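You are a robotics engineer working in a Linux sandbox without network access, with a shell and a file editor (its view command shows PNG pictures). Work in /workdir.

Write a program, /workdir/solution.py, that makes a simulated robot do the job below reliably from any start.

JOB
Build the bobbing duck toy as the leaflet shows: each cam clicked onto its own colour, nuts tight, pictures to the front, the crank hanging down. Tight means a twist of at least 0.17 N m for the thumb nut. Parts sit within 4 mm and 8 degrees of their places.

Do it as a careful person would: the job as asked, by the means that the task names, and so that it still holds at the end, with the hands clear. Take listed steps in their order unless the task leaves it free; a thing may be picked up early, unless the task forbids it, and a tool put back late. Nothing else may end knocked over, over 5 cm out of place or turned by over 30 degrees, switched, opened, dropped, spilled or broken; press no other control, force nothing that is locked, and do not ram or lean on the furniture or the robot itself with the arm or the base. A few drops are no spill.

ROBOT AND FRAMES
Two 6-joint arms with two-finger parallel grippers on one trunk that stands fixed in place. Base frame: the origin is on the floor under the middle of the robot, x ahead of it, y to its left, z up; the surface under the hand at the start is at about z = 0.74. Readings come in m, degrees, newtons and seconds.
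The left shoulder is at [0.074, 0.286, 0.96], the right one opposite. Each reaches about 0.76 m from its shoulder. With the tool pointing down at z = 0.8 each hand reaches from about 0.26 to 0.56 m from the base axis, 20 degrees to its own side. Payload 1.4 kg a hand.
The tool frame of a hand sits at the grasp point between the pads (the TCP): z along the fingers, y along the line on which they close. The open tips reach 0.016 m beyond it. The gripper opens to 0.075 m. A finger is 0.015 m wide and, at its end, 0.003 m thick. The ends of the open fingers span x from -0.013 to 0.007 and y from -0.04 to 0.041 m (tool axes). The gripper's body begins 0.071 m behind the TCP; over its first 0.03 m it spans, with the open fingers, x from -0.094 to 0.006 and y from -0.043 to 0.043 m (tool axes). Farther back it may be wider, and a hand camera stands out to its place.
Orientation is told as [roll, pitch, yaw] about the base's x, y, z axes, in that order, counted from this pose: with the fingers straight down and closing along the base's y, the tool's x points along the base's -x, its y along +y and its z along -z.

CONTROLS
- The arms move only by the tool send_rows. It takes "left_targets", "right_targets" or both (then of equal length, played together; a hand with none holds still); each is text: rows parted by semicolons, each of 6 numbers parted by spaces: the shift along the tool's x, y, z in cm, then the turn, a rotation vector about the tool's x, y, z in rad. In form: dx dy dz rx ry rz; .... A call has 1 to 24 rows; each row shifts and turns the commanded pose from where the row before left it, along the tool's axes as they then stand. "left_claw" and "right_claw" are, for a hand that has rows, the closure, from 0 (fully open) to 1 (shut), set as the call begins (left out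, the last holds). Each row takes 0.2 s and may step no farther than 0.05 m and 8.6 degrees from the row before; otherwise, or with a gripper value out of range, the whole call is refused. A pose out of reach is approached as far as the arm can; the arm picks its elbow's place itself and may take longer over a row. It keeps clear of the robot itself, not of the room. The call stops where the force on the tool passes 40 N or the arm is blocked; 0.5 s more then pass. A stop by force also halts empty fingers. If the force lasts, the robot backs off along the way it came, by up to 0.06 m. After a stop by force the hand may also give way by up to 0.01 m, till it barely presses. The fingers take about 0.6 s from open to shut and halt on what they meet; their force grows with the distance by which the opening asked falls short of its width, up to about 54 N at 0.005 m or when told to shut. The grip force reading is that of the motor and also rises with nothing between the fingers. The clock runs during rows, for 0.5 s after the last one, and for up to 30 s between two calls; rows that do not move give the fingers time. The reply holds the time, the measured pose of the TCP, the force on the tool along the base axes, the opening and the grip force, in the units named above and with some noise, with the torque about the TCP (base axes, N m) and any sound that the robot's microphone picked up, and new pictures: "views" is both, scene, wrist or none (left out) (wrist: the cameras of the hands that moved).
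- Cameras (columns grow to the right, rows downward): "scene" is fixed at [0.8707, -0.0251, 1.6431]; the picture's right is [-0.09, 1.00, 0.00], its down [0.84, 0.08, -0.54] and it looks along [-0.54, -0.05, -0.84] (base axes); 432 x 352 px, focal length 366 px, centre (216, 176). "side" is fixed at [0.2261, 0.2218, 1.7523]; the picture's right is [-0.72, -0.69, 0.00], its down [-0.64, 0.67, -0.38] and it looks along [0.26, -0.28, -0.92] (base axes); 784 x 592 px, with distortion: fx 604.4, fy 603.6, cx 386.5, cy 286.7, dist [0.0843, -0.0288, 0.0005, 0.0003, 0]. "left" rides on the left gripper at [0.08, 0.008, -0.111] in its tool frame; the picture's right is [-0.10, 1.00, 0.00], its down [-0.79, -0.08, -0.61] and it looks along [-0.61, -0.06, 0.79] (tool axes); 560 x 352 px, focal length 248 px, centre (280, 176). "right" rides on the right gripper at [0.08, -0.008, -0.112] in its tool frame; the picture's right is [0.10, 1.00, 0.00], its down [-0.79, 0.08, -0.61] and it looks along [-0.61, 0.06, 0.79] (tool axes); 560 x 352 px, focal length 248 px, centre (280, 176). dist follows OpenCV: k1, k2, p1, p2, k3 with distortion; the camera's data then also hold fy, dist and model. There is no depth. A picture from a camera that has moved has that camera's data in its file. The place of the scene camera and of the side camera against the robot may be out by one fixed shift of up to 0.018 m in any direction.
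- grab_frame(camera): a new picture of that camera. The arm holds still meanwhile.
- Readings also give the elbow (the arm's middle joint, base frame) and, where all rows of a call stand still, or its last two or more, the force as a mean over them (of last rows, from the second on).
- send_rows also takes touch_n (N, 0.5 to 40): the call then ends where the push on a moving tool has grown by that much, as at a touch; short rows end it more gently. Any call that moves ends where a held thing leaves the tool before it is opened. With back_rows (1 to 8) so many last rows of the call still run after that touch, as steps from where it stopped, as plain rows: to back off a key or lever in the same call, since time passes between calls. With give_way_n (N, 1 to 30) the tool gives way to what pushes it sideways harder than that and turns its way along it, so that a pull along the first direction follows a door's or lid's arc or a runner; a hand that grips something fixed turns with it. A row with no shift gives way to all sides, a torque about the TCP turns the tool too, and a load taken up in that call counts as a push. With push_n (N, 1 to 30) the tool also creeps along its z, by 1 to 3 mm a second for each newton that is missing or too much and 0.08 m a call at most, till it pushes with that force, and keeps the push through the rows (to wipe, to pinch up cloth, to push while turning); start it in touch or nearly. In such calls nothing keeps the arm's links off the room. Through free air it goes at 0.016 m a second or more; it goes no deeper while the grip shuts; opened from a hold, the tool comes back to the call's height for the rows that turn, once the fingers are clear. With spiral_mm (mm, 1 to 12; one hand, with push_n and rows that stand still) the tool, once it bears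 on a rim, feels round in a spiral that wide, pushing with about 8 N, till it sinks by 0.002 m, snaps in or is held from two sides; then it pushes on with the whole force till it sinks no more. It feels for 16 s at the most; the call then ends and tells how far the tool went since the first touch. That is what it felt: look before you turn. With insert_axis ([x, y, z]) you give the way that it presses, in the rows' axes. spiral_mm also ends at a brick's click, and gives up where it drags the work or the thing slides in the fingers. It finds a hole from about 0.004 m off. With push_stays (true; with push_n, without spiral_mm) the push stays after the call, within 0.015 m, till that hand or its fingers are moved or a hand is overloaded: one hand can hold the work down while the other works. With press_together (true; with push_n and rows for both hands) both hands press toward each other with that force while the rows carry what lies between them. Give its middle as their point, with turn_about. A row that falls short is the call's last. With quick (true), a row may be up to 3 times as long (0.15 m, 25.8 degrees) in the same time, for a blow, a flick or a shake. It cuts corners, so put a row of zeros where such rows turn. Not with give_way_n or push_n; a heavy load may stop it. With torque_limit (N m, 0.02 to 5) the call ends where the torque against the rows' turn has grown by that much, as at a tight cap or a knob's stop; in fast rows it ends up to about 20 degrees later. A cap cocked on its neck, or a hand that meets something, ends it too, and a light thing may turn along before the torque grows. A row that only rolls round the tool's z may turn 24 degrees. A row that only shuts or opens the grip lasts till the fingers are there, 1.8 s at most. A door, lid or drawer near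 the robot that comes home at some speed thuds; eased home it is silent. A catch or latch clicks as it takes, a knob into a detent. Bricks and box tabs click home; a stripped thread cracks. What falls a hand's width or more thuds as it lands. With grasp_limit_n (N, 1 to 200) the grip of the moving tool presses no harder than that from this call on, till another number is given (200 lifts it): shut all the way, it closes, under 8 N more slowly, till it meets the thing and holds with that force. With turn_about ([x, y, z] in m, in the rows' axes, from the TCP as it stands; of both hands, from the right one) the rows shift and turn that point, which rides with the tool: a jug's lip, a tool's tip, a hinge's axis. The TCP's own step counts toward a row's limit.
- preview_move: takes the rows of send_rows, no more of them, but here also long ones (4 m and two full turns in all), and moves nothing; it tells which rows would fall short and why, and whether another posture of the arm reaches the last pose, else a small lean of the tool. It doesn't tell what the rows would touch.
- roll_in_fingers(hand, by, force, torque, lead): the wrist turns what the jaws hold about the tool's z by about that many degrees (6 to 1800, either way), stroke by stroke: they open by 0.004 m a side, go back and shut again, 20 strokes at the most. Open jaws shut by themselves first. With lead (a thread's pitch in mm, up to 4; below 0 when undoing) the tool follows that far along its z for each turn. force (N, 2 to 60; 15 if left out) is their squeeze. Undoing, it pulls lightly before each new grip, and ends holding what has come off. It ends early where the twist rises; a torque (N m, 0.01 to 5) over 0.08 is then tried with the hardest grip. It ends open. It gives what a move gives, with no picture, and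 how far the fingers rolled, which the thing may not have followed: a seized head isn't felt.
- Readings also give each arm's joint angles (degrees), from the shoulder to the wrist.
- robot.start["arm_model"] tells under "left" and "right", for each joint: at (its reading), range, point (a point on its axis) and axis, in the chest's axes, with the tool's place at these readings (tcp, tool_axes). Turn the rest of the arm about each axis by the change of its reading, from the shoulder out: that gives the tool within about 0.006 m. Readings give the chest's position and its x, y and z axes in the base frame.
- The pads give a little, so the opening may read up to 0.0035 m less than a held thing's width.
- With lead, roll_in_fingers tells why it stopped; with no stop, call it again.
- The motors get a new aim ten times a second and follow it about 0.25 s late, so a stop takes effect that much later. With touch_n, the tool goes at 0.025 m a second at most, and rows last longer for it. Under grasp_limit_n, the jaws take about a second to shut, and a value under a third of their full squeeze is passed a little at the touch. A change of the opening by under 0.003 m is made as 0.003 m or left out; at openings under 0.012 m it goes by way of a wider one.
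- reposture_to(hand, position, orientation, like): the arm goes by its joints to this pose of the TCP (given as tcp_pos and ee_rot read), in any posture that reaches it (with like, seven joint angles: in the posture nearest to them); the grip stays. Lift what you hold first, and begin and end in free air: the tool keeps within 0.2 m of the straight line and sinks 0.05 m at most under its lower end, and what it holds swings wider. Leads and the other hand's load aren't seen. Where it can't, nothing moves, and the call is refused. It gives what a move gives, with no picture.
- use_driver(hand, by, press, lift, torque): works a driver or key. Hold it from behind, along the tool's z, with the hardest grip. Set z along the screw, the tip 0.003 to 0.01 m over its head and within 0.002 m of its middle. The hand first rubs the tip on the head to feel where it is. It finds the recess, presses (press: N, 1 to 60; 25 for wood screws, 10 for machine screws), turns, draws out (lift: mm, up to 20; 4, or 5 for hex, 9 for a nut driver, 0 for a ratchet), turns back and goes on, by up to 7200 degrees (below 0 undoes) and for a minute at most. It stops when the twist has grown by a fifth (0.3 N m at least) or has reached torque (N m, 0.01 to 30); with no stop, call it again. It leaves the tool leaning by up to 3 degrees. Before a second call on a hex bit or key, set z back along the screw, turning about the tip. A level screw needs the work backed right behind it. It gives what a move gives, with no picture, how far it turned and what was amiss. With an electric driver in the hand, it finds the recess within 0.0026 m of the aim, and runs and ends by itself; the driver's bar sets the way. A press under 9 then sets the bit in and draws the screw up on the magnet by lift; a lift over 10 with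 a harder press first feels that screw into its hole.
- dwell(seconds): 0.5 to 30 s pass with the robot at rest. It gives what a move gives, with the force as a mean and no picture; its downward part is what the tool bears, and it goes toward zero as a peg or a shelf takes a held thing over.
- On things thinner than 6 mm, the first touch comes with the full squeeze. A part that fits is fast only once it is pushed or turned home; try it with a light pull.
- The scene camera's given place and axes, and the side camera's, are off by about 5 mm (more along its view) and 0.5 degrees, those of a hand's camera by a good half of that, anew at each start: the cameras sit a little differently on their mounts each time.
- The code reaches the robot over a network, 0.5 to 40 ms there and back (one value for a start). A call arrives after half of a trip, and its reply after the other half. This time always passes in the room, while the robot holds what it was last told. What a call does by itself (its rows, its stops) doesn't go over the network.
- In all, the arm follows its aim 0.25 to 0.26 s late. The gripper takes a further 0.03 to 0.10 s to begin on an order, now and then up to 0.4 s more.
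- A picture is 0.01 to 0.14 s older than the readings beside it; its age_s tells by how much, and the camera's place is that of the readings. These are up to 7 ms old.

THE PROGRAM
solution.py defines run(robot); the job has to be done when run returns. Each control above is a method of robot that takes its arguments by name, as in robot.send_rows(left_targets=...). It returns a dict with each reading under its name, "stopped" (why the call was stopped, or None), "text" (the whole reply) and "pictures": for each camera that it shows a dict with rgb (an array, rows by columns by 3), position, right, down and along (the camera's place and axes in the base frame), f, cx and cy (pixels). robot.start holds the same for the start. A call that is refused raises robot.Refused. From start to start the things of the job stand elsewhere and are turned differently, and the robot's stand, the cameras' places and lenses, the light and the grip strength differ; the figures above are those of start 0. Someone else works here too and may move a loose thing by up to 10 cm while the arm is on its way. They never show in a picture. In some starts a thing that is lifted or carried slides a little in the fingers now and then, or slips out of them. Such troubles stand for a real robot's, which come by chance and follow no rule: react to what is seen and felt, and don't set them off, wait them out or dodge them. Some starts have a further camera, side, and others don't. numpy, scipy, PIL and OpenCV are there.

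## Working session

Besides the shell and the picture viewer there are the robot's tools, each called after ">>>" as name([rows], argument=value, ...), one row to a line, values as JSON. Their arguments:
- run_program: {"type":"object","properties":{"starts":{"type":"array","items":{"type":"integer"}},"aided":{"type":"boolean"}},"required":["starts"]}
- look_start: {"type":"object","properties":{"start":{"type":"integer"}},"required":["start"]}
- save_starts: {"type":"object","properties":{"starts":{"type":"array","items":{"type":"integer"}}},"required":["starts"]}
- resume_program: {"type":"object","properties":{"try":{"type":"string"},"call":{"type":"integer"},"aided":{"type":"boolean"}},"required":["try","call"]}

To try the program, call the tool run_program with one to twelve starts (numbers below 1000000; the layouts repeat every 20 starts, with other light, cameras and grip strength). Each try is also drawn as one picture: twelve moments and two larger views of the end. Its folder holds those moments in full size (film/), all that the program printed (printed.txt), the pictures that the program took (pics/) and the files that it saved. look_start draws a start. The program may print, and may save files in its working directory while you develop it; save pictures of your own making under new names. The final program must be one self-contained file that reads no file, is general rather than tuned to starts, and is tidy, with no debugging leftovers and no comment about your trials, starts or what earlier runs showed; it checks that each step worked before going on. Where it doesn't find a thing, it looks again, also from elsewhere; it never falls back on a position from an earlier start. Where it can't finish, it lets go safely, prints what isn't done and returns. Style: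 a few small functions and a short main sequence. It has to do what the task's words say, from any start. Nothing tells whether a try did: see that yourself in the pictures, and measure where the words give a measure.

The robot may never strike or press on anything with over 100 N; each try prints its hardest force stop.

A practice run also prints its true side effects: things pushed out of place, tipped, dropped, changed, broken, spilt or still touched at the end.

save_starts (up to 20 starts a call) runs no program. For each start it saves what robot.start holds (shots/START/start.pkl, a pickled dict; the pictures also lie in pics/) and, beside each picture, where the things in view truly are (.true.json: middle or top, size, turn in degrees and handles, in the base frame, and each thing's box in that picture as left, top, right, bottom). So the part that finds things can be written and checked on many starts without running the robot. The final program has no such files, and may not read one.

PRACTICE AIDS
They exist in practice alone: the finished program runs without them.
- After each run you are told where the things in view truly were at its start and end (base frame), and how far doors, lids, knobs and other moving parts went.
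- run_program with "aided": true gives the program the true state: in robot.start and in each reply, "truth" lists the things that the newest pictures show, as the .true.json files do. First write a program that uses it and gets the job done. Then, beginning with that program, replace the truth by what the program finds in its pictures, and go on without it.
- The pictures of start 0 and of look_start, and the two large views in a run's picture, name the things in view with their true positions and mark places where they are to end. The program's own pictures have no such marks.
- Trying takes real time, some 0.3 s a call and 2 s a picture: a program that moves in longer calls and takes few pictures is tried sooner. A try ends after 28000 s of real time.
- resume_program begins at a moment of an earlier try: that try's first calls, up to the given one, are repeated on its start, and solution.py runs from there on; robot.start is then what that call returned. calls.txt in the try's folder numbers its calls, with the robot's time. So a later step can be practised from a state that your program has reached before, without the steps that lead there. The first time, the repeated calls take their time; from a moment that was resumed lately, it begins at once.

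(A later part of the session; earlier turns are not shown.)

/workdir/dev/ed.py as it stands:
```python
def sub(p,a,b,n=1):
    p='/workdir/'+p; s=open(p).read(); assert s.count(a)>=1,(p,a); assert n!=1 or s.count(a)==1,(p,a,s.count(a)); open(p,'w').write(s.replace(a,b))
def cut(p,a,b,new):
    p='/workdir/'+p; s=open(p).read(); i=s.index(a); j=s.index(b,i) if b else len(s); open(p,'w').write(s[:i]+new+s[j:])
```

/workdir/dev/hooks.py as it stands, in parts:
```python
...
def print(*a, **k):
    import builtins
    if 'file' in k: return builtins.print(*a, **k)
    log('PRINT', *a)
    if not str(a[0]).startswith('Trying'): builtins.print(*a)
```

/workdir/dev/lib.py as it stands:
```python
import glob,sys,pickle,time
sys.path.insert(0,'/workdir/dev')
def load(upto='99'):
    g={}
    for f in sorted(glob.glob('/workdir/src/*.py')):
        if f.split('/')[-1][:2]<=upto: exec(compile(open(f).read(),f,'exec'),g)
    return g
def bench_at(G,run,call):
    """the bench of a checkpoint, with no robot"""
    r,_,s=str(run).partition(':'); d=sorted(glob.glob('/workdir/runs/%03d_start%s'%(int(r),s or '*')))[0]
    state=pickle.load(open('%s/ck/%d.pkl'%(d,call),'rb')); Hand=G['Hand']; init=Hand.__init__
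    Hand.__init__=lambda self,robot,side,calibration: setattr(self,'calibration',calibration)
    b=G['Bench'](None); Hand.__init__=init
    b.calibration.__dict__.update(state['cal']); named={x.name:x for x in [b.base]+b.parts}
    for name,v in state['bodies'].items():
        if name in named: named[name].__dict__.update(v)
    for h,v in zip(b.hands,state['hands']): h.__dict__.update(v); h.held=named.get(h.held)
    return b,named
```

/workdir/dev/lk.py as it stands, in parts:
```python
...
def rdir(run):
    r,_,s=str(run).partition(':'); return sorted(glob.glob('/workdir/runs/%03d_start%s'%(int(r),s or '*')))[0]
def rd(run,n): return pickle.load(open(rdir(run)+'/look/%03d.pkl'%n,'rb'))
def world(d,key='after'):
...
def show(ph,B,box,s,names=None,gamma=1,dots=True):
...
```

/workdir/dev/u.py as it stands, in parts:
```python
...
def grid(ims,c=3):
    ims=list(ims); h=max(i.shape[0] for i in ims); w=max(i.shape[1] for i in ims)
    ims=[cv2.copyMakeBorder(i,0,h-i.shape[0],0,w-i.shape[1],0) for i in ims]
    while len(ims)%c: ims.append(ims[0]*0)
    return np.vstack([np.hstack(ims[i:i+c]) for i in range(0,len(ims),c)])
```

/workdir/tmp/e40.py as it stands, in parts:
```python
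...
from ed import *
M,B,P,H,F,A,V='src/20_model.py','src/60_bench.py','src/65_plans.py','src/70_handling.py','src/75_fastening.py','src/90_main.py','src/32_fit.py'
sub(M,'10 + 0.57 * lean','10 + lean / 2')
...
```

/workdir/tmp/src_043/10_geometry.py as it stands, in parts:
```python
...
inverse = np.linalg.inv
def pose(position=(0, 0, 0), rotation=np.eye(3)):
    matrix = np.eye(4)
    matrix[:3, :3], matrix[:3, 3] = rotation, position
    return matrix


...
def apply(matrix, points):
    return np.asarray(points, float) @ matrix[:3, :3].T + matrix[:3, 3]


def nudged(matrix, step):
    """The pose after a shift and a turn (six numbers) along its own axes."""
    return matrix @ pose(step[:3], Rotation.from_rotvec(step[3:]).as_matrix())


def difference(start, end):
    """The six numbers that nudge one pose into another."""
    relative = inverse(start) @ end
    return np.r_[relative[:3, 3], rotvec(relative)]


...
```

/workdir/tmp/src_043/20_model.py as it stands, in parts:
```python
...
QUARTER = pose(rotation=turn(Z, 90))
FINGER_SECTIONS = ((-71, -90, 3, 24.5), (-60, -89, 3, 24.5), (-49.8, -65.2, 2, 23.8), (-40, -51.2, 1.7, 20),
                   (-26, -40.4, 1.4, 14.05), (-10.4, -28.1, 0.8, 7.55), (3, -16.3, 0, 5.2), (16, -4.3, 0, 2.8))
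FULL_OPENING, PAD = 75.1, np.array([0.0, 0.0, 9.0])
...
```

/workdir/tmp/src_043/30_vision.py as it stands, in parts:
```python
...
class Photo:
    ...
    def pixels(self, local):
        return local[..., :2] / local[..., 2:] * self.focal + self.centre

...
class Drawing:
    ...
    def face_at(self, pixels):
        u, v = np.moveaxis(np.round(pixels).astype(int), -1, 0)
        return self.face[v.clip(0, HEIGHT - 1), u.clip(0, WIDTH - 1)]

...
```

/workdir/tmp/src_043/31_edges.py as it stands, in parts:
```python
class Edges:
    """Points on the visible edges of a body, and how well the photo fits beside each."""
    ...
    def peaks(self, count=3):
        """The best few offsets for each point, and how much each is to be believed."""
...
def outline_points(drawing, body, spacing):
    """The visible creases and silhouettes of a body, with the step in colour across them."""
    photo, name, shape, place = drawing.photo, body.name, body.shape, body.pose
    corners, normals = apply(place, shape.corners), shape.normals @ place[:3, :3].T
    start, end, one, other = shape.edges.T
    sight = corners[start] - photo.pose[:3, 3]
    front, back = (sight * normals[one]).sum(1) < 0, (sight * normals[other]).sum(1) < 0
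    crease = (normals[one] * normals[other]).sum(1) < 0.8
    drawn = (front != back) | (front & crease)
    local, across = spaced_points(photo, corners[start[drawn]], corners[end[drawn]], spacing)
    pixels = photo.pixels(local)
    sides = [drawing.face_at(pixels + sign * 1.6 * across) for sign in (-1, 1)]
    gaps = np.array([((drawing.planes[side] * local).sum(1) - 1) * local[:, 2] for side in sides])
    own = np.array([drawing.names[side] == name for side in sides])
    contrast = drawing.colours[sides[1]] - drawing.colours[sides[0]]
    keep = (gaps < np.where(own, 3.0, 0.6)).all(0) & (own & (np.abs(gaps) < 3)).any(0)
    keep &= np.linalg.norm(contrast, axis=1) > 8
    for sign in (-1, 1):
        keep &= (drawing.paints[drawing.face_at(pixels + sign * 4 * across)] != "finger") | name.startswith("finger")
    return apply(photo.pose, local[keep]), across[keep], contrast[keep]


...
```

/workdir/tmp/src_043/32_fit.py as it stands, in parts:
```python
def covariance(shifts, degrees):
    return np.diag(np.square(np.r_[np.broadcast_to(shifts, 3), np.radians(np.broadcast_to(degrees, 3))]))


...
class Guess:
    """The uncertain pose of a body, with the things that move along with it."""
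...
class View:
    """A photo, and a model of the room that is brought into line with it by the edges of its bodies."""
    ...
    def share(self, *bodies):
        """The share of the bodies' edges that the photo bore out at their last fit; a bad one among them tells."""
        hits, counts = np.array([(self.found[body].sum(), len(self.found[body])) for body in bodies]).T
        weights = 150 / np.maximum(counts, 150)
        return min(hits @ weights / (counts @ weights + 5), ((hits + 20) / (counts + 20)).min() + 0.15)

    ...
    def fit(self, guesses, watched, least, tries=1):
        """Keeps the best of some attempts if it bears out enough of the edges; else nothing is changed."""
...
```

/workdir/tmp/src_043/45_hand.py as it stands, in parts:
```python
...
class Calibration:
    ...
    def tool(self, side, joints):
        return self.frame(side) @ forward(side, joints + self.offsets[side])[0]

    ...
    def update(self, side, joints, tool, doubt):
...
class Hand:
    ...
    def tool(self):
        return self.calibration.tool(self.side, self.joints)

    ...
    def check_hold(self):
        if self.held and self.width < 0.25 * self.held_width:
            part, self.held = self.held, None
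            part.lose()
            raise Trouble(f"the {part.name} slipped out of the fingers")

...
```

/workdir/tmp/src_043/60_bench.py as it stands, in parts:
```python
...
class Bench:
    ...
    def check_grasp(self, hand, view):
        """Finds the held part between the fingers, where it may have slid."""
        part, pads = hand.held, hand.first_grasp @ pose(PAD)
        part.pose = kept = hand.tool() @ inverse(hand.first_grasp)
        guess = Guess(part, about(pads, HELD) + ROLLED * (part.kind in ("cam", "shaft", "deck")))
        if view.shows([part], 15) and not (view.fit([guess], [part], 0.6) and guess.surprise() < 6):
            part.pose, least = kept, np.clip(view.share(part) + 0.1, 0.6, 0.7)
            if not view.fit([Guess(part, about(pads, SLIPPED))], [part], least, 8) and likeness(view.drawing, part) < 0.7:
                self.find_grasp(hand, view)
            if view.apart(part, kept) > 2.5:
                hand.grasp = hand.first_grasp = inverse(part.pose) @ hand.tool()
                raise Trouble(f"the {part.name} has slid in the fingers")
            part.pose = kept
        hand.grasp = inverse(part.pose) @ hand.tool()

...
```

```bash
cd /workdir && cat > dev/t41.py <<'EOF'
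from lk import *
# per look: refit of the mount from fingers; where the pad point moves to in tool axes
def refit(d, spread=covariance(1.5,0.2)):
    ph,B=world(d); v=View(ph,list(B.values())); before=ph.pose; tool=ph.pose@inverse(d['mount'])
    g=Guess(ph,spread); F=[B['finger 1'],B['finger -1']]
    ok=v.fit([g],F,.5,2)
    seen=apply(inverse(ph.pose),apply(tool,PAD))   # pad in camera
    off=apply(inverse(tool),apply(before,seen))-PAD
    out=[]
    for f in F:
        b=f.pose; g2=Guess(f,covariance((.01,.7,.01),.01)); v.fit([g2],[f],.3); out.append(difference(b,f.pose)[1])
    return ok,v.share(*F),off,out
if __name__=='__main__':
  for run in sys.argv[1:]:
    rows=[]
    for f in sorted(glob.glob(rdir(run)+'/look/*.pkl'))[::2]:
        d=pickle.load(open(f,'rb')); ok,s,off,out=refit(d)
        rows.append((d['side'],0 if d['width']<6 else 1 if d['width']<28 else 2 if d['width']<62 else 3,bool(d['held']),ok,s,*off,out[0]-out[1]))
    print(run)
    for side in ('left','right'):
      for held in (False,True):
        for wb in range(4):
            r=np.array([x[3:] for x in rows if x[0]==side and x[1]==wb and x[2]==held],float)
            if len(r): print(' ',side[0],'held' if held else 'free',wb,'n',len(r),'share %.2f'%r[:,1].mean(),r[:,2:].mean(0).round(1),r[:,2:].std(0).round(1))
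EOF
cd dev && (python3 t41.py 43:55 > ../tmp/t41a.txt & python3 t41.py 43:50 > ../tmp/t41b.txt; wait; cat ../tmp/t41a.txt ../tmp/t41b.txt)
```

```text
43:55
  l free 1 n 5 share 0.69 [ 0.7  0.9 -3.5  0.2] [0.2 0.  0.2 0. ]
  l free 2 n 6 share 0.59 [ 1.   0.9 -3.9  0.2] [0.1 0.  0.1 0. ]
  l free 3 n 4 share 0.59 [ 0.7  0.6 -2.4  0.3] [0.1 0.1 0.  0. ]
  l held 0 n 7 share 0.66 [ 0.2  0.9 -2.8  0.4] [0.6 0.  1.1 0.1]
  l held 2 n 2 share 0.57 [ 0.6  0.7 -2.4  0.3] [0.1 0.  0.  0. ]
  r free 1 n 10 share 0.69 [ 0.3 -0.2 -1.7  0. ] [0.2 0.  0.3 0. ]
  r free 2 n 21 share 0.69 [ 0.2 -0.2 -1.1  0.1] [0.2 0.1 0.5 0. ]
  r free 3 n 2 share 0.70 [ 0.  -0.  -0.1  0.2] [0.  0.  0.1 0. ]
  r held 1 n 9 share 0.67 [ 0.5 -0.2 -2.   0. ] [0.2 0.1 0.3 0.1]
  r held 2 n 9 share 0.66 [ 0.1 -0.2 -0.9  0.1] [0.1 0.1 0.5 0. ]
43:50
  l free 1 n 4 share 0.76 [ 0.5  0.2 -2.1 -0. ] [0.1 0.  0.3 0. ]
  l free 2 n 8 share 0.63 [ 0.4  0.2 -1.7  0.1] [0.1 0.  0.1 0. ]
  l free 3 n 4 share 0.65 [-0.1  0.  -0.1  0.3] [0.  0.1 0.  0. ]
  l held 0 n 4 share 0.64 [ 0.5  0.2 -2.1  0.1] [0.3 0.  0.6 0. ]
  l held 2 n 2 share 0.60 [-0.1  0.1 -0.1  0.2] [0. 0. 0. 0.]
  r free 1 n 10 share 0.68 [ 0.2 -0.1 -1.3  0.1] [0.1 0.  0.2 0.1]
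  r free 2 n 20 share 0.71 [ 0.2 -0.2 -0.9  0.2] [0.1 0.1 0.4 0. ]
  r free 3 n 3 share 0.71 [ 0.  -0.  -0.   0.2] [0.1 0.  0.  0. ]
  r held 0 n 1 share 0.67 [ 0.1 -0.1 -1.3  0.2] [0. 0. 0. 0.]
  r held 1 n 10 share 0.67 [ 0.1 -0.1 -1.3  0.1] [0.1 0.1 0.4 0.1]
  r held 2 n 5 share 0.71 [ 0.1 -0.1 -0.8  0.1] [0.1 0.  0.5 0. ]
```

```bash
cd /workdir/dev && cat > /tmp/v.py <<'EOF'
import sys; sys.path.insert(0,'/workdir/dev')
from lk import *
ims=[]
fs=[pickle.load(open(f,'rb')) for f in sorted(glob.glob(rdir('43:55')+'/look/*.pkl'))]
L=[d for d in fs if d['side']=='left']
print([(d['n'],round(d['width']),d['held']) for d in L])
for d in (L[0],[d for d in L if 10<d['width']<20 and not d['held']][0]):
    ph,B=world(d); v=View(ph,list(B.values())); g=Guess(ph,covariance(2.5,.2)); F=[B['finger 1'],B['finger -1']]
    print(v.fit([g],F,.4,3),v.share(*F),g.total[:3].round(1))
    ims.append(show(ph,B,(150,130,410,352),2.6,['finger 1','finger -1'],gamma=.6))
cv2.imwrite('/workdir/tmp/a.png',grid(ims,2))
EOF
python3 /tmp/v.py
```

```text
[(1, 75, None), (5, 66, None), (6, 66, None), (7, 57, 'right cheek'), (8, 57, 'right cheek'), (9, 63, None), (10, 66, None), (11, 66, None), (12, 57, 'left cheek'), (13, 57, 'left cheek'), (14, 63, None), (62, 39, None), (63, 39, None), (64, 39, None), (65, 39, None), (66, 39, None), (67, 39, None), (68, 39, None), (69, 39, None), (70, 39, None), (71, 39, None), (72, 39, None), (73, 39, None), (91, 18, None), (92, 18, None), (93, 3, 'teal wave'), (94, 3, 'teal wave'), (95, 3, 'teal wave'), (97, 18, None), (98, 18, None), (99, 3, 'navy wave'), (100, 3, 'navy wave'), (133, 18, None), (134, 18, None), (135, 3, 'right bulrush'), (136, 3, 'right bulrush'), (138, 18, None), (139, 18, None), (140, 3, 'left bulrush'), (141, 3, 'left bulrush'), (142,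 10, None), (143, 18, None), (144, 18, None), (145, 3, 'card frog'), (146, 3, 'card frog'), (147, 3, 'card frog')]
True 0.6164383561643836 [-0.4 -1.   2.4]
True 0.5786802030456852 [-0.8 -1.5  4.5]
```

View /workdir/tmp/a.png

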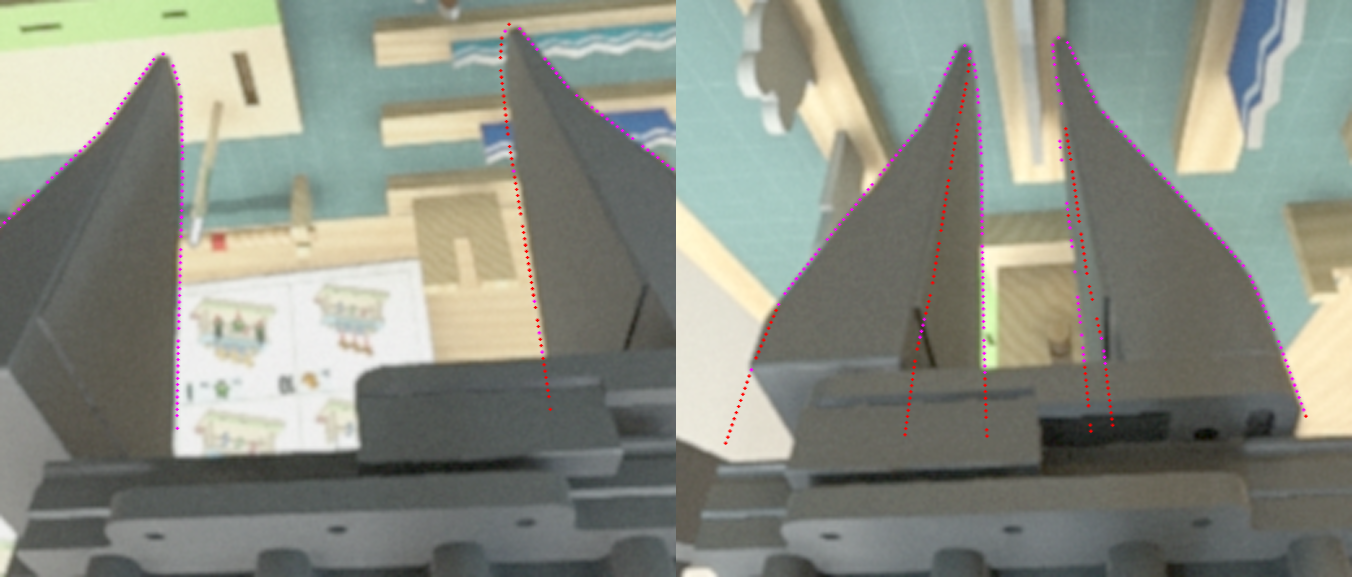

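```bash
cd /workdir && cp -r src tmp/src_044a && cat > tmp/e44.py <<'EOF'
import sys; sys.path.insert(0,'/workdir/dev')
from ed import *
sub('src/31_edges.py','''    for sign in (-1, 1):
        keep &= (drawing.paints[drawing.face_at(pixels + sign * 4 * across)] != "finger") | name.startswith("finger")
''','''    keep &= sum(drawing.paints[drawing.face_at(pixels + sign * 4 * across)] == "finger" for sign in (-1, 1)) <= name.startswith("finger")
''')
EOF
python3 tmp/e44.py; cat dev/lib.py | head -30; cat > dev/t42.py <<'EOF'
from lk import *
# collect finger silhouette points
out=[]
for s in (40,41,42,43,44,47,48,49,50,55):
    fs=[pickle.load(open(f,'rb')) for f in sorted(glob.glob(rdir('43:%d'%s)+'/look/*.pkl'))]
    for side in ('left','right'):
        L=[d for d in fs if d['side']==side and not d['held']]
        by={}
        for d in L: by.setdefault(round(d['width']/8),[]).append(d)
        for k,ds in by.items():
            for d in ds[::max(1,len(ds)//2)][:2]:
                ph,B=world(d); F=[B['finger 1'],B['finger -1']]; v=View(ph,list(B.values())); tool=ph.pose@inverse(d['mount'])
                v.fit([Guess(ph,covariance(2.5,.2))],F,.3,3)
                for sg,f in zip((1,-1),F):
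                    e=Edges(v.drawing,f,3,4.); o,b=e.peaks(); keep=(b[:,0]>.6)&(e.pixels[:,1]<262)
                    out.append(dict(start=s,side=side,sign=sg,width=d['width'],f=ph.focal,local=apply(inverse(f.pose),e.points[keep]),pix=(e.pixels+o[:,:1]*e.across)[keep],across=e.across[keep],mount=inverse(tool)@ph.pose,n=d['n'],
                       outward=np.sign((e.contrast[keep]).sum(1))))
    del fs
pickle.dump(out,open('/workdir/tmp/fing4.pkl','wb')); print(len(out))
EOF
cd dev && time python3 t42.py
```

```text
import glob,sys,pickle,time
sys.path.insert(0,'/workdir/dev')
def load(upto='99'):
    g={}
    for f in sorted(glob.glob('/workdir/src/*.py')):
        if f.split('/')[-1][:2]<=upto: exec(compile(open(f).read(),f,'exec'),g)
    return g
def bench_at(G,run,call):
    """the bench of a checkpoint, with no robot"""
    r,_,s=str(run).partition(':'); d=sorted(glob.glob('/workdir/runs/%03d_start%s'%(int(r),s or '*')))[0]
    state=pickle.load(open('%s/ck/%d.pkl'%(d,call),'rb')); Hand=G['Hand']; init=Hand.__init__
    Hand.__init__=lambda self,robot,side,calibration: setattr(self,'calibration',calibration)
    b=G['Bench'](None); Hand.__init__=init
    b.calibration.__dict__.update(state['cal']); named={x.name:x for x in [b.base]+b.parts}
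    for name,v in state['bodies'].items():
        if name in named: named[name].__dict__.update(v)
    for h,v in zip(b.hands,state['hands']): h.__dict__.update(v); h.held=named.get(h.held)
    return b,named
468
real	0m59.883s
user	1m30.270s
sys	0m1.096s
```

```bash
cd /workdir/dev && cat > t43.py <<'EOF'
from lk import *
from scipy.optimize import least_squares
import scipy.sparse as sp
D=pickle.load(open('/workdir/tmp/fing4.pkl','rb'))
keys=sorted({(d['start'],d['side']) for d in D}); S=np.array(FINGER_SECTIONS); zs=S[:,0]
M0={k:[d['mount'] for d in D if (d['start'],d['side'])==k and d['width']<30][0] for k in keys}
# classify points: which edge
rows=[]
for d in D:
    L=d['local'].copy(); L[:,1]*=d['sign']
    if not len(L): continue
    heel,inner,outer=(np.interp(L[:,2],zs,S[:,i]) for i in (1,2,3))
    isheel=np.abs(L[:,0]-heel)<.05; isfront=np.abs(L[:,0]-6.1)<.05; isin=np.abs(L[:,1]-inner)<.05; isout=np.abs(L[:,1]-outer)<.05; tip=L[:,2]>15.95
    d.update(isheel=isheel,isfront=isfront,isin=isin,isout=isout,tip=tip,W=np.array([np.interp(L[:,2],zs,np.eye(len(zs))[i]) for i in range(len(zs))]).T)
nz=len(zs); NG=3*nz+5
def res(x,detail=False):
    g=x[:NG]; out=[]
    for d in D:
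        if 'W' not in d: continue
        i=keys.index((d['start'],d['side'])); m=nudged(M0[keys[i]],x[NG+7*i:NG+7*i+6]); bias=x[NG+7*i+6]
        P=d['local'].copy(); W=d['W']
        P[:,0]+=d['isheel']*(W@g[:nz])+d['isfront']*g[3*nz]
        P[:,1]+=d['sign']*(d['isin']*(W@g[nz:2*nz])+d['isout']*(W@g[2*nz:3*nz])+d['width']/2*(1+g[3*nz+2]))
        P[:,2]+=d['tip']*g[3*nz+1]
        c=apply(inverse(m),P); px=c[:,:2]/c[:,2:]*d['f']+(279.5,175.5)
        out.append(((d['pix']-px)*d['across']).sum(1)+bias*d['outward'])
    if detail: return out
    pri=[g[:3*nz]/np.repeat((3,.7,1.5),nz),[g[3*nz]/.2,g[3*nz+1]/.3,g[3*nz+2]/SC],x[NG:].reshape(-1,7)[:,:3].ravel()/4,x[NG:].reshape(-1,7)[:,3:6].ravel()/np.radians(.3),x[NG+6::7]/.3]
    return np.concatenate([np.concatenate(out)/.6]+pri)
for SC in (1e-5,.02):
    x=np.zeros(NG+7*len(keys))
    for it in range(4):
        r=res(x); J=np.array([(res(x+1e-4*e)-r)/1e-4 for e in np.eye(len(x))]).T if it==0 else J
        n=sum(len(d['pix']) for d in D if 'W' in d); w=np.ones(len(r)); w[:n]=1/(1+(r[:n]/1.)**2)
        x=x-np.linalg.lstsq(J*np.sqrt(w)[:,None],r*np.sqrt(w),rcond=None)[0]
    r=res(x)[:n]*.6; print('scale prior',SC,'median abs',np.median(np.abs(r)).round(3),'n',n)
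    print('z',zs); print('heel',x[:nz]); print('inner',x[nz:2*nz]); print('outer',x[2*nz:3*nz]); print('front tip scale',x[3*nz:3*nz+2],x[3*nz+2].round(4)); print('bias',x[NG+6::7])
    for i,k in enumerate(keys):
        m=nudged(M0[k],x[NG+7*i:NG+7*i+6]); print(k,m[:3,3].round(1),end='; ')
    print()
    pickle.dump({k:nudged(M0[k],x[NG+7*i:NG+7*i+6]) for i,k in enumerate(keys)},open('/workdir/tmp/mounts%g.pkl'%SC,'wb'))
EOF
time python3 t43.py
```

```text
Traceback (most recent call last):
  File "/workdir/dev/t43.py", line 6, in <module>
    M0={k:[d['mount'] for d in D if (d['start'],d['side'])==k and d['width']<30][0] for k in keys}
          ~~~~~~~~~~~~~~~~~~~~~~~~~~~~~~~~~~~~~~~~~~~~~~~~~~~~~~~~~~~~~~~~~~~~~~^^^
IndexError: list index out of range

real	0m0.953s
user	0m0.851s
sys	0m0.085s
```

```bash
cd /workdir/dev && sed -i "s/M0={k:\[d\['mount'\] for d in D if (d\['start'\],d\['side'\])==k and d\['width'\]<30\]\[0\] for k in keys}/M0={k:min([d for d in D if (d['start'],d['side'])==k],key=lambda d:d['width'])['mount'] for k in keys}/" t43.py && time python3 t43.py
```

```text
scale prior 1e-05 median abs 0.128 n 25605
z [-71.  -60.  -49.8 -40.  -26.  -10.4   3.   16. ]
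heel [ 0.    0.    0.    4.39 -2.51 -0.2  -0.16 -0.05]
inner [-0.06 -0.18 -0.24 -0.44  0.56  0.09  0.12  0.09]
outer [-0.72 -0.2   0.24  0.05  0.01 -0.09 -0.16 -0.16]
front tip scale [-0.02 -0.09] 0.0
bias [-0.11 -0.2  -0.2  -0.03 -0.22 -0.23 -0.15 -0.09 -0.33 -0.24 -0.27  0.02 -0.19 -0.07 -0.25 -0.22 -0.14 -0.1   0.03 -0.25]
(40, 'left') [  78.6    6.3 -106.3]; (40, 'right') [  83.7   -7.9 -110.9]; (41, 'left') [  83.8    6.1 -114.2]; (41, 'right') [  79.2   -9.  -111.2]; (42, 'left') [  80.3    8.6 -112.2]; (42, 'right') [  79.8  -11.  -107.5]; (43, 'left') [  81.1    7.8 -103.5]; (43, 'right') [  81.7   -9.4 -112.4]; (44, 'left') [  85.4    5.1 -114.5]; (44, 'right') [  80.1   -8.7 -107.5]; (47, 'left') [  85.3    8.2 -113.3]; (47, 'right') [  81.7   -6.3 -113.5]; (48, 'left') [  78.7    9.2 -107. ]; (48, 'right') [  77.4   -6.8 -107.9]; (49, 'left') [  83.8   10.8 -112.4]; (49, 'right') [  83.4   -8.3 -110.5]; (50, 'left') [  80.3   11.9 -108.5]; (50, 'right') [  81.3   -7.5 -108.3]; (55, 'left') [  80.     7.3 -106.7]; (55, 'right') [  80.6  -10.5 -107.6]; 
scale prior 0.02 median abs 0.127 n 25605
z [-71.  -60.  -49.8 -40.  -26.  -10.4   3.   16. ]
heel [ 0.    0.    0.    4.17 -2.78 -0.48 -0.43 -0.34]
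inner [-0.06 -0.18 -0.24 -0.43  0.57  0.11  0.13  0.09]
outer [-0.58 -0.07  0.34  0.13  0.1  -0.03 -0.12 -0.1 ]
front tip scale [-0.03  0.13] 0.0052
bias [-0.12 -0.2  -0.21 -0.03 -0.23 -0.24 -0.15 -0.1  -0.33 -0.25 -0.28  0.02 -0.2  -0.07 -0.26 -0.22 -0.15 -0.11  0.03 -0.25]
(40, 'left') [  79.     6.3 -106.7]; (40, 'right') [  84.1   -7.9 -111.3]; (41, 'left') [  84.2    6.2 -114.6]; (41, 'right') [  79.6   -9.1 -111.6]; (42, 'left') [  80.7    8.6 -112.6]; (42, 'right') [  80.2  -11.  -107.9]; (43, 'left') [  81.5    7.8 -103.8]; (43, 'right') [  82.1   -9.4 -112.8]; (44, 'left') [  85.9    5.1 -114.9]; (44, 'right') [  80.5   -8.8 -107.9]; (47, 'left') [  85.7    8.3 -113.7]; (47, 'right') [  82.1   -6.3 -113.9]; (48, 'left') [  79.1    9.2 -107.4]; (48, 'right') [  77.8   -6.9 -108.3]; (49, 'left') [  84.2   10.9 -112.8]; (49, 'right') [  83.8   -8.3 -110.9]; (50, 'left') [  80.7   12.  -108.9]; (50, 'right') [  81.7   -7.5 -108.7]; (55, 'left') [  80.4    7.4 -107. ]; (55, 'right') [  81.   -10.6 -108. ]; 
real	0m10.221s
user	0m11.137s
sys	0m0.272s
```

```bash
cd /workdir && cat > tmp/e45.py <<'EOF'
import sys; sys.path.insert(0,'/workdir/dev')
from ed import *
sub('src/20_model.py','''(-40, -51.2, 1.7, 20),
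                   (-26, -40.4, 1.4, 14.05), (-10.4, -28.1, 0.8, 7.55), (3, -16.3, 0, 5.2), (16, -4.3, 0, 2.8))''','''(-40, -48, 1.5, 20),
                   (-26, -42.5, 1.9, 14.05), (-10.4, -28.3, 0.9, 7.45), (3, -16.5, 0.1, 5.05), (16, -4.4, 0.1, 2.65))''')
EOF
python3 tmp/e45.py; cd dev; cat > t44.py <<'EOF'
from lk import *
M=pickle.load(open('/workdir/tmp/mounts1e-05.pkl','rb'))
def err(m,true): return (apply(true,apply(inverse(m),PAD))-PAD)
rng=np.random.default_rng(0)
for s in map(int,sys.argv[1:]):
    fs=[pickle.load(open(f,'rb')) for f in sorted(glob.glob(rdir('43:%d'%s)+'/look/*.pkl'))]
    for side in ('left','right'):
        L=[d for d in fs if d['side']==side and not d['held']]; true=M[s,side]; line='%d %s used %s |'%(s,side[0],err(L[-1]['mount'],true).round(1))
        for w in (75,39,20):
            d=min(L,key=lambda d:abs(d['width']-w)); E=[];S=[]
            for k in range(4):
                ph,B=world(d); m=nudged(true,rng.multivariate_normal(np.zeros(6),covariance(3,.15))); tool=ph.pose@inverse(true)
                for sg in (1,-1): B['finger %d'%sg].pose=tool@pose(sg*d['width']/2*Y)
                B['palm'].pose=tool; ph.pose=tool@m; F=[B['finger 1'],B['finger -1']]; v=View(ph,list(B.values()))
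                v.fit([Guess(ph,covariance(3,.2))],F,.7,4) or v.fit([Guess(ph,covariance(3,.2))],F,.4,4); E.append(err(inverse(tool)@ph.pose,true)); S.append(v.share(*F))
            E=np.array(E); line+=' w%.0f %.2f-%.2f %s'%(d['width'],min(S),max(S),E[np.abs(E).sum(1).argmax()].round(1))
        print(line,flush=True)
EOF
(python3 t44.py 40 41 42 43 44 > ../tmp/t41a.txt & python3 t44.py 47 48 49 50 55 > ../tmp/t41b.txt; wait; cat ../tmp/t41a.txt ../tmp/t41b.txt)
```

```text
40 l used [-0.8 -0.1  2.4] | w75 0.80-0.84 [-0.5 -0.3  2.3] w39 0.78-0.80 [-0.2 -0.1  0.8] w18 0.80-0.80 [-0.1 -0.   0.5]
40 r used [-0.8  0.1  2.3] | w75 0.81-0.83 [-0.5  0.1  2.2] w39 0.81-0.83 [-0.1  0.   0.9] w19 0.78-0.81 [ 0.2 -0.1 -0.3]
41 l used [-0.8 -0.5  2.4] | w75 0.83-0.84 [-0.5 -0.3  2.5] w39 0.82-0.82 [-0.2  0.   0.9] w19 0.80-0.82 [-0.2 -0.   0.7]
41 r used [-0.8  0.5  2.3] | w75 0.78-0.82 [-0.7  0.5  2.4] w39 0.76-0.78 [-0.2  0.1  0.9] w22 0.80-0.81 [-0.3  0.1  0.8]
42 l used [-0.5 -0.2  2.1] | w75 0.84-0.87 [-0.4 -0.3  2.1] w39 0.83-0.83 [-0.2 -0.   0.8] w18 0.79-0.80 [ 1.1  0.1 -1.3]
42 r used [-0.5  0.4  2. ] | w75 0.80-0.82 [-0.4  0.3  2.1] w39 0.77-0.78 [-0.4  0.   1.2] w19 0.82-0.84 [ 0.8 -0.1 -1.1]
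43 l used [-0.8 -0.2  2.3] | w75 0.79-0.80 [-0.6 -0.3  2.2] w28 0.78-0.81 [-0.2 -0.1  0.8] w19 0.76-0.80 [-0.2  0.1  0.3]
43 r used [-0.7  0.1  2. ] | w75 0.86-0.86 [-0.4  0.1  1.9] w52 0.84-0.85 [-0.6 -0.1  1.7] w52 0.84-0.85 [-0.6 -0.   1.7]
44 l used [-0.6 -0.5  2.3] | w75 0.84-0.86 [-0.5 -0.   2.6] w39 0.80-0.82 [-0.5 -0.   1.4] w18 0.81-0.82 [ 0.6  0.1 -0.7]
44 r used [-0.5 -0.1  2.3] | w75 0.81-0.84 [-0.4  0.1  2.1] w39 0.81-0.83 [-0.5  0.   1.4] w19 0.77-0.79 [ 0.4 -0.1 -0.4]
47 l used [-0.7 -0.2  2.1] | w75 0.86-0.86 [-0.5 -0.2  2.1] w39 0.83-0.84 [-0.3 -0.1  1.1] w18 0.79-0.80 [ 0.6  0.1 -0.7]
47 r used [-0.7  0.5  2. ] | w75 0.80-0.82 [-0.7  0.1  2.3] w39 0.75-0.78 [-0.3  0.   1.1] w19 0.82-0.82 [-0.3  0.1  0.6]
48 l used [-0.6 -0.4  2.1] | w75 0.82-0.83 [-0.4 -0.3  2.1] w39 0.79-0.81 [-0.2 -0.   0.8] w18 0.77-0.78 [-0.1 -0.   0.3]
48 r used [-0.5  0.2  2.1] | w75 0.79-0.81 [-0.6  0.3  2. ] w39 0.79-0.82 [-0.2  0.   1. ] w19 0.80-0.82 [-0.5  0.1  1.1]
49 l used [-0.6 -0.3  2.1] | w75 0.84-0.85 [-0.4 -0.2  2.2] w39 0.80-0.80 [ 0.  -0.   0.5] w18 0.78-0.79 [ 1.3  0.2 -1.7]
49 r used [-0.6  0.1  2.2] | w75 0.83-0.84 [-0.5  0.2  2.1] w39 0.74-0.77 [-0.2  0.   1. ] w19 0.78-0.81 [ 0.7 -0.1 -0.8]
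50 l used [-0.5 -0.3  2.3] | w75 0.81-0.82 [-0.5 -0.4  2.2] w39 0.80-0.83 [-0.2 -0.1  1. ] w18 0.75-0.81 [ 0.8  0.2 -1.4]
50 r used [-0.8  0.2  2.1] | w75 0.82-0.83 [-0.4  0.2  2.1] w39 0.82-0.84 [-0.3  0.1  1. ] w19 0.82-0.83 [-0.3  0.1  0.7]
55 l used [-1.5 -1.1  4.5] | w75 0.78-0.80 [-0.4 -0.3  2.2] w39 0.78-0.79 [ 0.3  0.1 -0.3] w18 0.77-0.81 [-0.4 -0.1  0.5]
55 r used [-0.5  0.3  2.1] | w75 0.83-0.83 [-0.5  0.2  2.2] w39 0.82-0.83 [-0.3  0.   1. ] w19 0.80-0.83 [ 0.6 -0.1 -0.7]
```

```bash
cd /workdir/dev && cat >> t43.py <<'EOF'
    R=res(x,True); DD=[d for d in D if 'W' in d]
    for lo,hi in ((0,14),(14,25),(25,45),(45,70),(70,80)):
        line='w %d-%d'%(lo,hi)
        for sg in (1,-1):
          for nm,sel in (('outF',lambda d:d['isout']&d['isfront']),('outH',lambda d:d['isout']&d['isheel']),('inH',lambda d:d['isin']&d['isheel']),('inF',lambda d:d['isin']&d['isfront']),('tip',lambda d:d['tip'])):
            v=np.concatenate([(r*d['outward'])[sel(d)] for r,d in zip(R,DD) if lo<d['width']<=hi and d['sign']==sg]+[[]])
            if len(v)>10: line+=' | %+d %s %.2f/%d'%(sg,nm,np.median(v),len(v))
        print(line)
EOF
sed -i 's/for SC in (1e-5,.02):/for SC in (.02,):/' t43.py; python3 t42.py; python3 t43.py
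```

```text
468
scale prior 0.02 median abs 0.127 n 25583
z [-71.  -60.  -49.8 -40.  -26.  -10.4   3.   16. ]
heel [ 0.    0.    0.   -0.42 -0.57 -0.45 -0.42 -0.29]
inner [ 0.03  0.2  -0.6   0.09  0.05  0.03  0.05 -0.01]
outer [-0.48 -0.02  0.37  0.15  0.11  0.08  0.04  0.04]
front tip scale [-0.03  0.14] 0.0076
bias [-0.13 -0.2  -0.2  -0.   -0.23 -0.24 -0.17 -0.11 -0.33 -0.27 -0.28  0.01 -0.23 -0.08 -0.26 -0.23 -0.15 -0.11  0.03 -0.27]
(40, 'left') [  79.2    6.3 -106.8]; (40, 'right') [  84.4   -7.9 -111.5]; (41, 'left') [  84.5    6.1 -114.8]; (41, 'right') [  79.9   -8.9 -111.9]; (42, 'left') [  81.     8.6 -112.9]; (42, 'right') [  80.4  -11.1 -108.1]; (43, 'left') [  81.7    7.8 -104. ]; (43, 'right') [  82.4   -9.5 -113. ]; (44, 'left') [  86.1    5.1 -115.1]; (44, 'right') [  80.7   -8.8 -108.1]; (47, 'left') [  86.     8.3 -113.9]; (47, 'right') [  82.3   -6.3 -114. ]; (48, 'left') [  79.3    9.3 -107.5]; (48, 'right') [  78.    -6.8 -108.5]; (49, 'left') [  84.4   10.9 -113. ]; (49, 'right') [  84.    -8.3 -111.1]; (50, 'left') [  80.9   12.  -109.1]; (50, 'right') [  81.9   -7.5 -108.9]; (55, 'left') [  80.6    7.4 -107.3]; (55, 'right') [  81.2  -10.6 -108.2]; 
w 0-14 | +1 outF -0.12/496 | +1 inH -0.02/198 | +1 inF 0.13/173 | +1 tip -0.04/32 | -1 outF -0.09/500 | -1 inH -0.12/181 | -1 inF 0.58/166 | -1 tip -0.07/28
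w 14-25 | +1 outF -0.05/1377 | +1 inH -0.05/745 | +1 inF 0.26/194 | +1 tip -0.10/97 | -1 outF -0.02/1448 | -1 inH -0.03/689 | -1 inF 0.31/228 | -1 tip -0.04/87
w 25-45 | +1 outF -0.02/1846 | +1 inH -0.00/1274 | +1 inF 0.48/81 | +1 tip -0.08/199 | -1 outF -0.01/1978 | -1 inH -0.04/1191 | -1 inF 0.47/103 | -1 tip -0.02/155
w 45-70 | +1 outF 0.03/2137 | +1 inH 0.02/1520 | +1 inF 1.27/28 | +1 tip -0.02/205 | -1 outF 0.01/2382 | -1 inH -0.01/1563 | -1 inF 0.85/41 | -1 tip 0.01/207
w 70-80 | +1 outF 0.10/1006 | +1 inH -0.00/671 | +1 tip 0.01/110 | -1 outF 0.10/1099 | -1 inH 0.01/690 | -1 tip 0.08/106
```

```bash
cd /workdir/dev && cat > /tmp/v.py <<'EOF'
import sys; sys.path.insert(0,'/workdir/dev')
from lk import *
M=pickle.load(open('/workdir/tmp/mounts1e-05.pkl','rb'))
d=rd('43:50',1); print(d['side'],d['width']); true=M[50,d['side']]
ph,B=world(d); tool=ph.pose@inverse(true)
for sg in (1,-1): B['finger %d'%sg].pose=tool@pose(sg*d['width']/2*Y)
B['palm'].pose=tool; F=[B['finger 1'],B['finger -1']]; v=View(ph,list(B.values()))
def dump():
    for f in F:
        e=Edges(v.drawing,f,3,12.); o,b=e.peaks(); L=apply(inverse(f.pose),e.points)
        print(' '.join('(%.0f,%.0f r%.0f:%.1f)'%(l[0],l[2],p[1],x*np.sign(c.sum())) for l,p,x,c in zip(L,e.pixels,o[:,0],e.contrast)))
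dump(); g=Guess(ph,covariance(3,.2)); v.fit([g],F,.4); print(g.total*(1,1,1,57,57,57), np.sqrt(np.diag(g.doubt))*(1,1,1,57,57,57)); dump()
print((difference(true,nudged(d['mount'],np.zeros(6)))*(1,1,1,57,57,57)))
EOF
python3 /tmp/v.py
```

```text
left 75.0
(1,-71 r294:-0.9) (-5,-71 r303:2.9) (-11,-71 r312:1.3) (-18,-71 r321:1.1) (-25,-71 r330:0.4) (-34,-71 r339:1.1) (6,-68 r274:-1.4) (6,-64 r264:-2.0) (6,-57 r245:-1.2) (6,-53 r236:-0.6) (6,-47 r222:0.4) (6,-43 r216:0.5) (6,-36 r202:0.2) (6,-31 r195:0.2) (-46,-36 r275:1.4) (-44,-31 r265:0.1) (6,-21 r181:0.6) (6,-16 r174:0.2) (-38,-21 r242:0.0) (-33,-16 r230:0.1) (6,-4 r160:0.1) (-24,-6 r207:-0.0) (-20,-2 r196:0.1) (6,9 r147:0.1) (-13,7 r176:0.3) (-8,12 r167:0.2) (1,16 r149:0.5) (6,16 r141:1.6)
(-16,-71 r333:0.8) (-10,-71 r326:-0.3) (-4,-71 r319:-0.1) (1,-71 r312:2.6) (6,-68 r294:-2.4) (6,-64 r284:-1.5) (6,-57 r265:2.3) (6,-53 r257:2.5) (6,-47 r242:0.5) (6,-43 r235:0.3) (6,-36 r220:0.4) (6,-31 r212:0.3) (-46,-36 r282:1.2) (-44,-31 r273:0.6) (6,-21 r196:0.3) (6,-16 r189:0.3) (-38,-21 r251:-0.2) (-33,-16 r238:0.1) (6,-4 r174:-0.1) (-24,-6 r216:0.2) (-20,-2 r205:0.4) (6,9 r159:-0.1) (-13,7 r186:0.2) (-8,12 r176:0.3) (6,16 r152:-0.2) (1,16 r159:-0.0)
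[ 0.25  0.84 -2.12 -0.06 -0.04  0.08] [0.46 0.32 0.16 0.15 0.16 0.12]
(0,-71 r289:-0.4) (-6,-71 r298:-0.3) (-13,-71 r308:-0.3) (-21,-71 r318:-0.1) (-29,-71 r328:-0.0) (6,-68 r268:-0.2) (6,-64 r258:-0.2) (6,-57 r240:0.1) (6,-53 r232:0.5) (6,-47 r218:0.2) (6,-43 r212:-0.1) (6,-36 r199:-0.3) (6,-31 r192:-0.3) (-46,-36 r271:-0.1) (-44,-31 r262:-0.8) (6,-21 r178:0.0) (6,-16 r172:-0.3) (-38,-21 r240:-0.8) (-33,-16 r227:-0.8) (6,-4 r159:0.3) (-24,-6 r204:-0.8) (-20,-2 r194:-0.7) (6,9 r146:0.2) (-13,7 r175:-0.6) (-8,12 r165:-0.7) (1,16 r148:-0.6) (6,16 r140:0.3)
(-16,-71 r327:0.5) (-10,-71 r320:1.0) (-4,-71 r313:2.4) (1,-71 r306:-2.4) (6,-68 r289:0.2) (6,-64 r279:-0.9) (6,-57 r261:-1.7) (6,-53 r253:2.3) (6,-47 r238:0.0) (6,-43 r232:-0.3) (6,-36 r217:-0.1) (6,-31 r209:0.0) (-46,-36 r279:0.3) (-44,-31 r269:-0.4) (6,-21 r194:-0.2) (6,-16 r187:-0.2) (-38,-21 r248:-0.8) (-33,-16 r236:-0.7) (6,-4 r172:-0.2) (-24,-6 r213:-0.5) (-20,-2 r203:-0.4) (6,9 r158:-0.2) (-13,7 r184:-0.5) (-8,12 r175:-0.5) (6,16 r151:-1.4) (1,16 r158:-1.1)
[ 0.38  0.89 -2.11 -0.03 -0.07  0.12]
```

```bash
cd /workdir && for d in runs/03[5-9]_* runs/04*; do n=$(grep -c "TROUBLE" $d/log.txt 2>/dev/null); echo "$(basename $d) $(grep -h 'TROUBLE.*\(slipped\|has slid\|not seen between\)' $d/log.txt | sed 's/.*TROUBLE the //; s/ in the fingers//; s/ out of the fingers//' | sort | uniq -c | tr -s ' ' | tr '\n' ';') $(grep -c DONE $d/log.txt)"; done; ls runs/043_start42; cat runs/043_start42/printed.txt | tail -5
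```

```text
035_start0  1 left nut has slid; 1 left nut slipped; 7
035_start1  7
035_start10  7
035_start7  6
036_start1  1 navy wave has slid; 10
036_start10  14
036_start13  1 green cam's duck has slid; 2 green cam's duck is not seen between the fingers; 1 green cam's duck slipped; 15
036_start16  4 red cam's duck has slid; 14
036_start7  9
036_start9  1 red cam has slid; 5
037_start12  1
037_start14  0
037_start15  1
037_start18  1
037_start19  1
037_start3  0
037_start4  1
037_start8  1
038_start20  10
038_start21  17
038_start23  15
038_start24  1 left nut has slid; 7
038_start27  17
038_start28  16
038_start30  0
038_start32  1 red cam is not seen between the fingers; 9
038_start34  5
038_start35  14
038_start38  17
038_start39  17
039_start27  0
040_start27  0
041_start27  3
042_start27  0
043_start40  20
043_start41  20
043_start42  1 pond deck slipped; 9
043_start43  3
043_start44  1 right nut slipped; 20
043_start47  1 right cheek has slid; 1 right nut has slid; 20
043_start48  1 blue cam's duck has slid; 20
043_start49  20
043_start50  20
043_start55  1 card frog has slid; 19
calls.txt
ck
film
film.png
log.txt
look
pics
printed.txt
sends.pkl
solution.py
Not done: teal wave, navy wave, red cam's rod, green cam's rod, blue cam's rod, red cam's duck, green cam's duck, blue cam's duck, right bulrush, left bulrush, card frog, the hanging crank
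```

```bash
cd /workdir/dev && cat mc.py feas.py; cat ../exp/e18.py ../exp/e19.py; sed -n 60,132p ../src/10_geometry.py
```

```text
from feas import *
import collections
C=[(359,-110),(359,-60),(359,-10),(359,40),(359,90),(409,-60),(409,-10),(409,40),(459,-60),(459,-10)]
a,b_=int(sys.argv[1]),int(sys.argv[2]); T=collections.defaultdict(list); t0=time.time()
for seed in range(a,b_):
    c=np.array(C[seed%10])+np.random.default_rng(seed).normal(size=2)*2; b,B=bench(c,seed)
    for p in b.parts:
        if len(sys.argv)<4 or p.kind in sys.argv[3:]:
            t=time.time(); P=Planner(b,p)
            try:
                pl=P.plan(); i=[k for k in range(len(P.grasps)) if P.grasps[k] is pl.grasp or np.allclose(P.grasps[k],pl.grasp)][0]//len(ANGLES)
                tag='s%g'%P.slack+'*'*(not pl.last)+('/%d'%(i//4)+'sh'*(i%2) if p.kind=='deck' else '/d%d'%pl.place.depth if p.kind in('frog','bulrush') else '')
            except Trouble: tag='NONE'
            T[p.name].append((tag,seed%10,time.time()-t))
        p.pose=p.goal; p.mounted=True
for k,v in T.items():
    g=collections.defaultdict(str)
    for tag,c,t in v: g[tag]+=str(c)
    print('%-17s'%k,dict(g),'%.0fs'%max(x[2] for x in v))
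print(time.time()-t0)
from lib import *
G=load('79'); globals().update(G)
np.set_printoptions(precision=1,suppress=True,linewidth=200)
def bench(c,seed=None):
    init=Hand.__init__
    def fake(self,robot,side,cal): self.side,self.calibration,self.held,self.sag=side,cal,None,0
    Hand.__init__=fake; b=Bench(None); Hand.__init__=init
    cal=b.calibration; cal.kit=pose((*c,749)); B={p.name:p for p in b.parts}
    if seed is not None:
        step=np.random.default_rng(seed).multivariate_normal(np.zeros(28),cal.spread)
        for name,columns in cal.columns.items():
            cal.offsets[name]=cal.offsets[name]+step[columns[:6]]; cal.footings[name]=nudged(cal.footings[name],step[columns[6:]])
    for c,y in(('red',-335),('blue',-270),('green',-205)): B[c+' cam'].pose=pose((50,y,CAMS[c][2]-CAMS[c][1]))
    B['left nut'].pose=pose((-135,-225,0)); B['right nut'].pose=pose((-135,-305,0))
    for c,p in zip(SEATS,((-35,-201),(-55,-273),(-35,-345))): B[c+" cam's duck"].pose=pose((*p,0))
    return b,B
centres=[(359,-110),(359,-60),(359,90),(409,-60),(409,40),(459,-60),(459,-10)]
def describe(b,p,pl):
    h=pl.hand; t0,t1=p.pose@pl.grasp,pl.place.pose()@pl.grasp; R=b.relief(p)
    return '%s%s w%2d t%2d L%2d/%2d c%d/%d'%(h.side[0],'*' if pl.place.body is b.mat else ' ',pl.width,np.degrees(np.arccos(-t0[2,2].clip(-1,1))),min(99,h.leeway(t0)),h.leeway(shifted(t1,(pl.place.depth+8)*Z)),min(9,R.clearance(apply(t0,gripper_cloud(round(pl.opening))))),min(9,R.clearance(apply(t1,gripper_cloud(round(min(75,pl.width+6)))))))
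if __name__=='__main__':
    print(centres); W=[bench(c) for c in centres]
    for k in range(len(W[0][0].parts)):
        out=[]; t=time.time()
        for b,B in W:
            p=b.parts[k]
            if len(sys.argv)<2 or p.kind in sys.argv[1:]:
                try: out.append(describe(b,p,Planner(b,p).plan()))
                except (Trouble,ValueError): out.append('none'.ljust(23))
            p.pose=p.goal; p.mounted=True
        if out: print('%-12s'%p.name[:12].replace("cam's",''),'|'.join(out),'%.0fs'%(time.time()-t),flush=True)
CK={'27':830,'21':793,'38':828,'39':810}
def experiment(robot):
    s=os.getcwd().split('start')[-1]
    bench=restore(robot,'/workdir/runs/038_start%s/ck/%d.pkl'%(s,CK[s])); going=True; shaft=part(bench,'crank shaft')
    for p in bench.parts:
        if p.mounted: continue
        going = going and persevere(robot, lambda: carry(bench, p), lambda: p.mounted, 4)
    persevere(robot, lambda: hang_crank(bench, shaft), lambda: True, 2)
    persevere(robot, lambda: clear_hands(bench), lambda: True, 3)
def experiment(robot):
    bench=restore(robot,'/workdir/runs/038_start27/ck/830.pkl'); shaft=part(bench,'crank shaft')
    for x in (6,-9):
        log('angle',crank_angle(bench,shaft))
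        globals()['HANDLE']=(x,-135,-22); centre_handle(bench,shaft); globals()['HANDLE']=(0,-135,-22)
        hang_crank(bench,shaft)
    clear_hands(bench)


def wound(outline, sense):
    outline = np.array(outline, float)
    u, v = outline.T
    return outline if sense * (u @ np.roll(v, -1) - v @ np.roll(u, -1)) > 0 else outline[::-1]


class Shape:
    """A body made of lofts: corners, flat faces and the edges between them."""

    def __init__(self):
        self.corners = np.zeros((0, 3))
        self.edges = np.zeros((0, 4), int)
        self.normals = np.zeros((0, 3))
        self.loops, self.paints = [], []

    def add_face(self, loops, normal, paint):
        self.loops.append(loops)
        self.normals = np.vstack([self.normals, normal / np.linalg.norm(normal)])
        self.paints.append(paint)
        return len(self.loops) - 1

    def add_walls(self, rings, caps, paint):
        """Joins rings of as many corners each, from one cap to the other."""
        count = len(rings[0])
        numbers = len(self.corners) + np.arange(count * len(rings)).reshape(-1, count)
        self.corners = np.vstack([self.corners, *rings])
        self.loops[caps[0]].append(numbers[0])
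        self.loops[caps[1]].append(numbers[-1])
        below = np.full(count, caps[0])
        for lower, upper in zip(numbers, numbers[1:]):
            loops = np.c_[lower, np.roll(lower, -1), np.roll(upper, -1), upper]
            a, b, c, d = self.corners[loops.T]
            walls = np.array([self.add_face([loop], normal, paint) for loop, normal in zip(loops, np.cross(c - a, d - b))])
            self.edges = np.r_[self.edges, np.c_[loops[:, :2], walls, below], np.c_[loops[:, 1:3], walls, np.roll(walls, -1)]]
            below = walls
        self.edges = np.r_[self.edges, np.c_[loops[:, 2:], below, np.full(count, caps[1])]]

    def loft(self, axes, sections, paint, holes=(), ends=None):
        """Adds outlines that are drawn in two axes, each at its level along the third."""
        frame = np.eye(3)[["xyz".index(name) for name in axes]]
        caps = [self.add_face([], sign * frame[2], end) for sign, end in zip((-1, 1), ends or (paint, paint))]

        def ring(level, outline, sense):
            return np.c_[wound(outline, sense * np.linalg.det(frame)), np.full(len(outline), level)] @ frame

        self.add_walls([ring(level, outline, 1) for level, outline in sections], caps, paint)
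        for hole in holes:
            self.add_walls([ring(sections[end][0], hole, -1) for end in (0, -1)], caps, "hole")
        return self

    def prism(self, axes, outline, low, high, paint, holes=(), ends=None):
        return self.loft(axes, [(low, outline), (high, outline)], paint, holes, ends)

    def box(self, x, y, length_x, length_y, low, high, paint, holes=(), ends=None):
        return self.prism("xyz", rectangle(x, y, length_x, length_y), low, high, paint, holes, ends)

    def cloud(self, spacing):
        """Points all over the four-cornered faces."""
        points = [self.corners]
        for loop in (loops[0] for loops in self.loops if len(loops[0]) == 4):
            a, b, c, d = self.corners[loop]
            lengths = np.linalg.norm([[b - a, c - d], [d - a, c - b]], axis=2).max(1)
            s, t = (grid.reshape(-1, 1) for grid in np.meshgrid(*(np.linspace(0, 1, int(n / spacing) + 2) for n in lengths)))
            points.append((a + (b - a) * s) * (1 - t) + (d + (c - d) * s) * t)
        points = np.concatenate(points)
        return points[np.unique(np.round(points / spacing * 2), axis=0, return_index=True)[1]]


@functools.lru_cache(maxsize=None)
def cloud_of(shape):
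    return shape.cloud(4)
```

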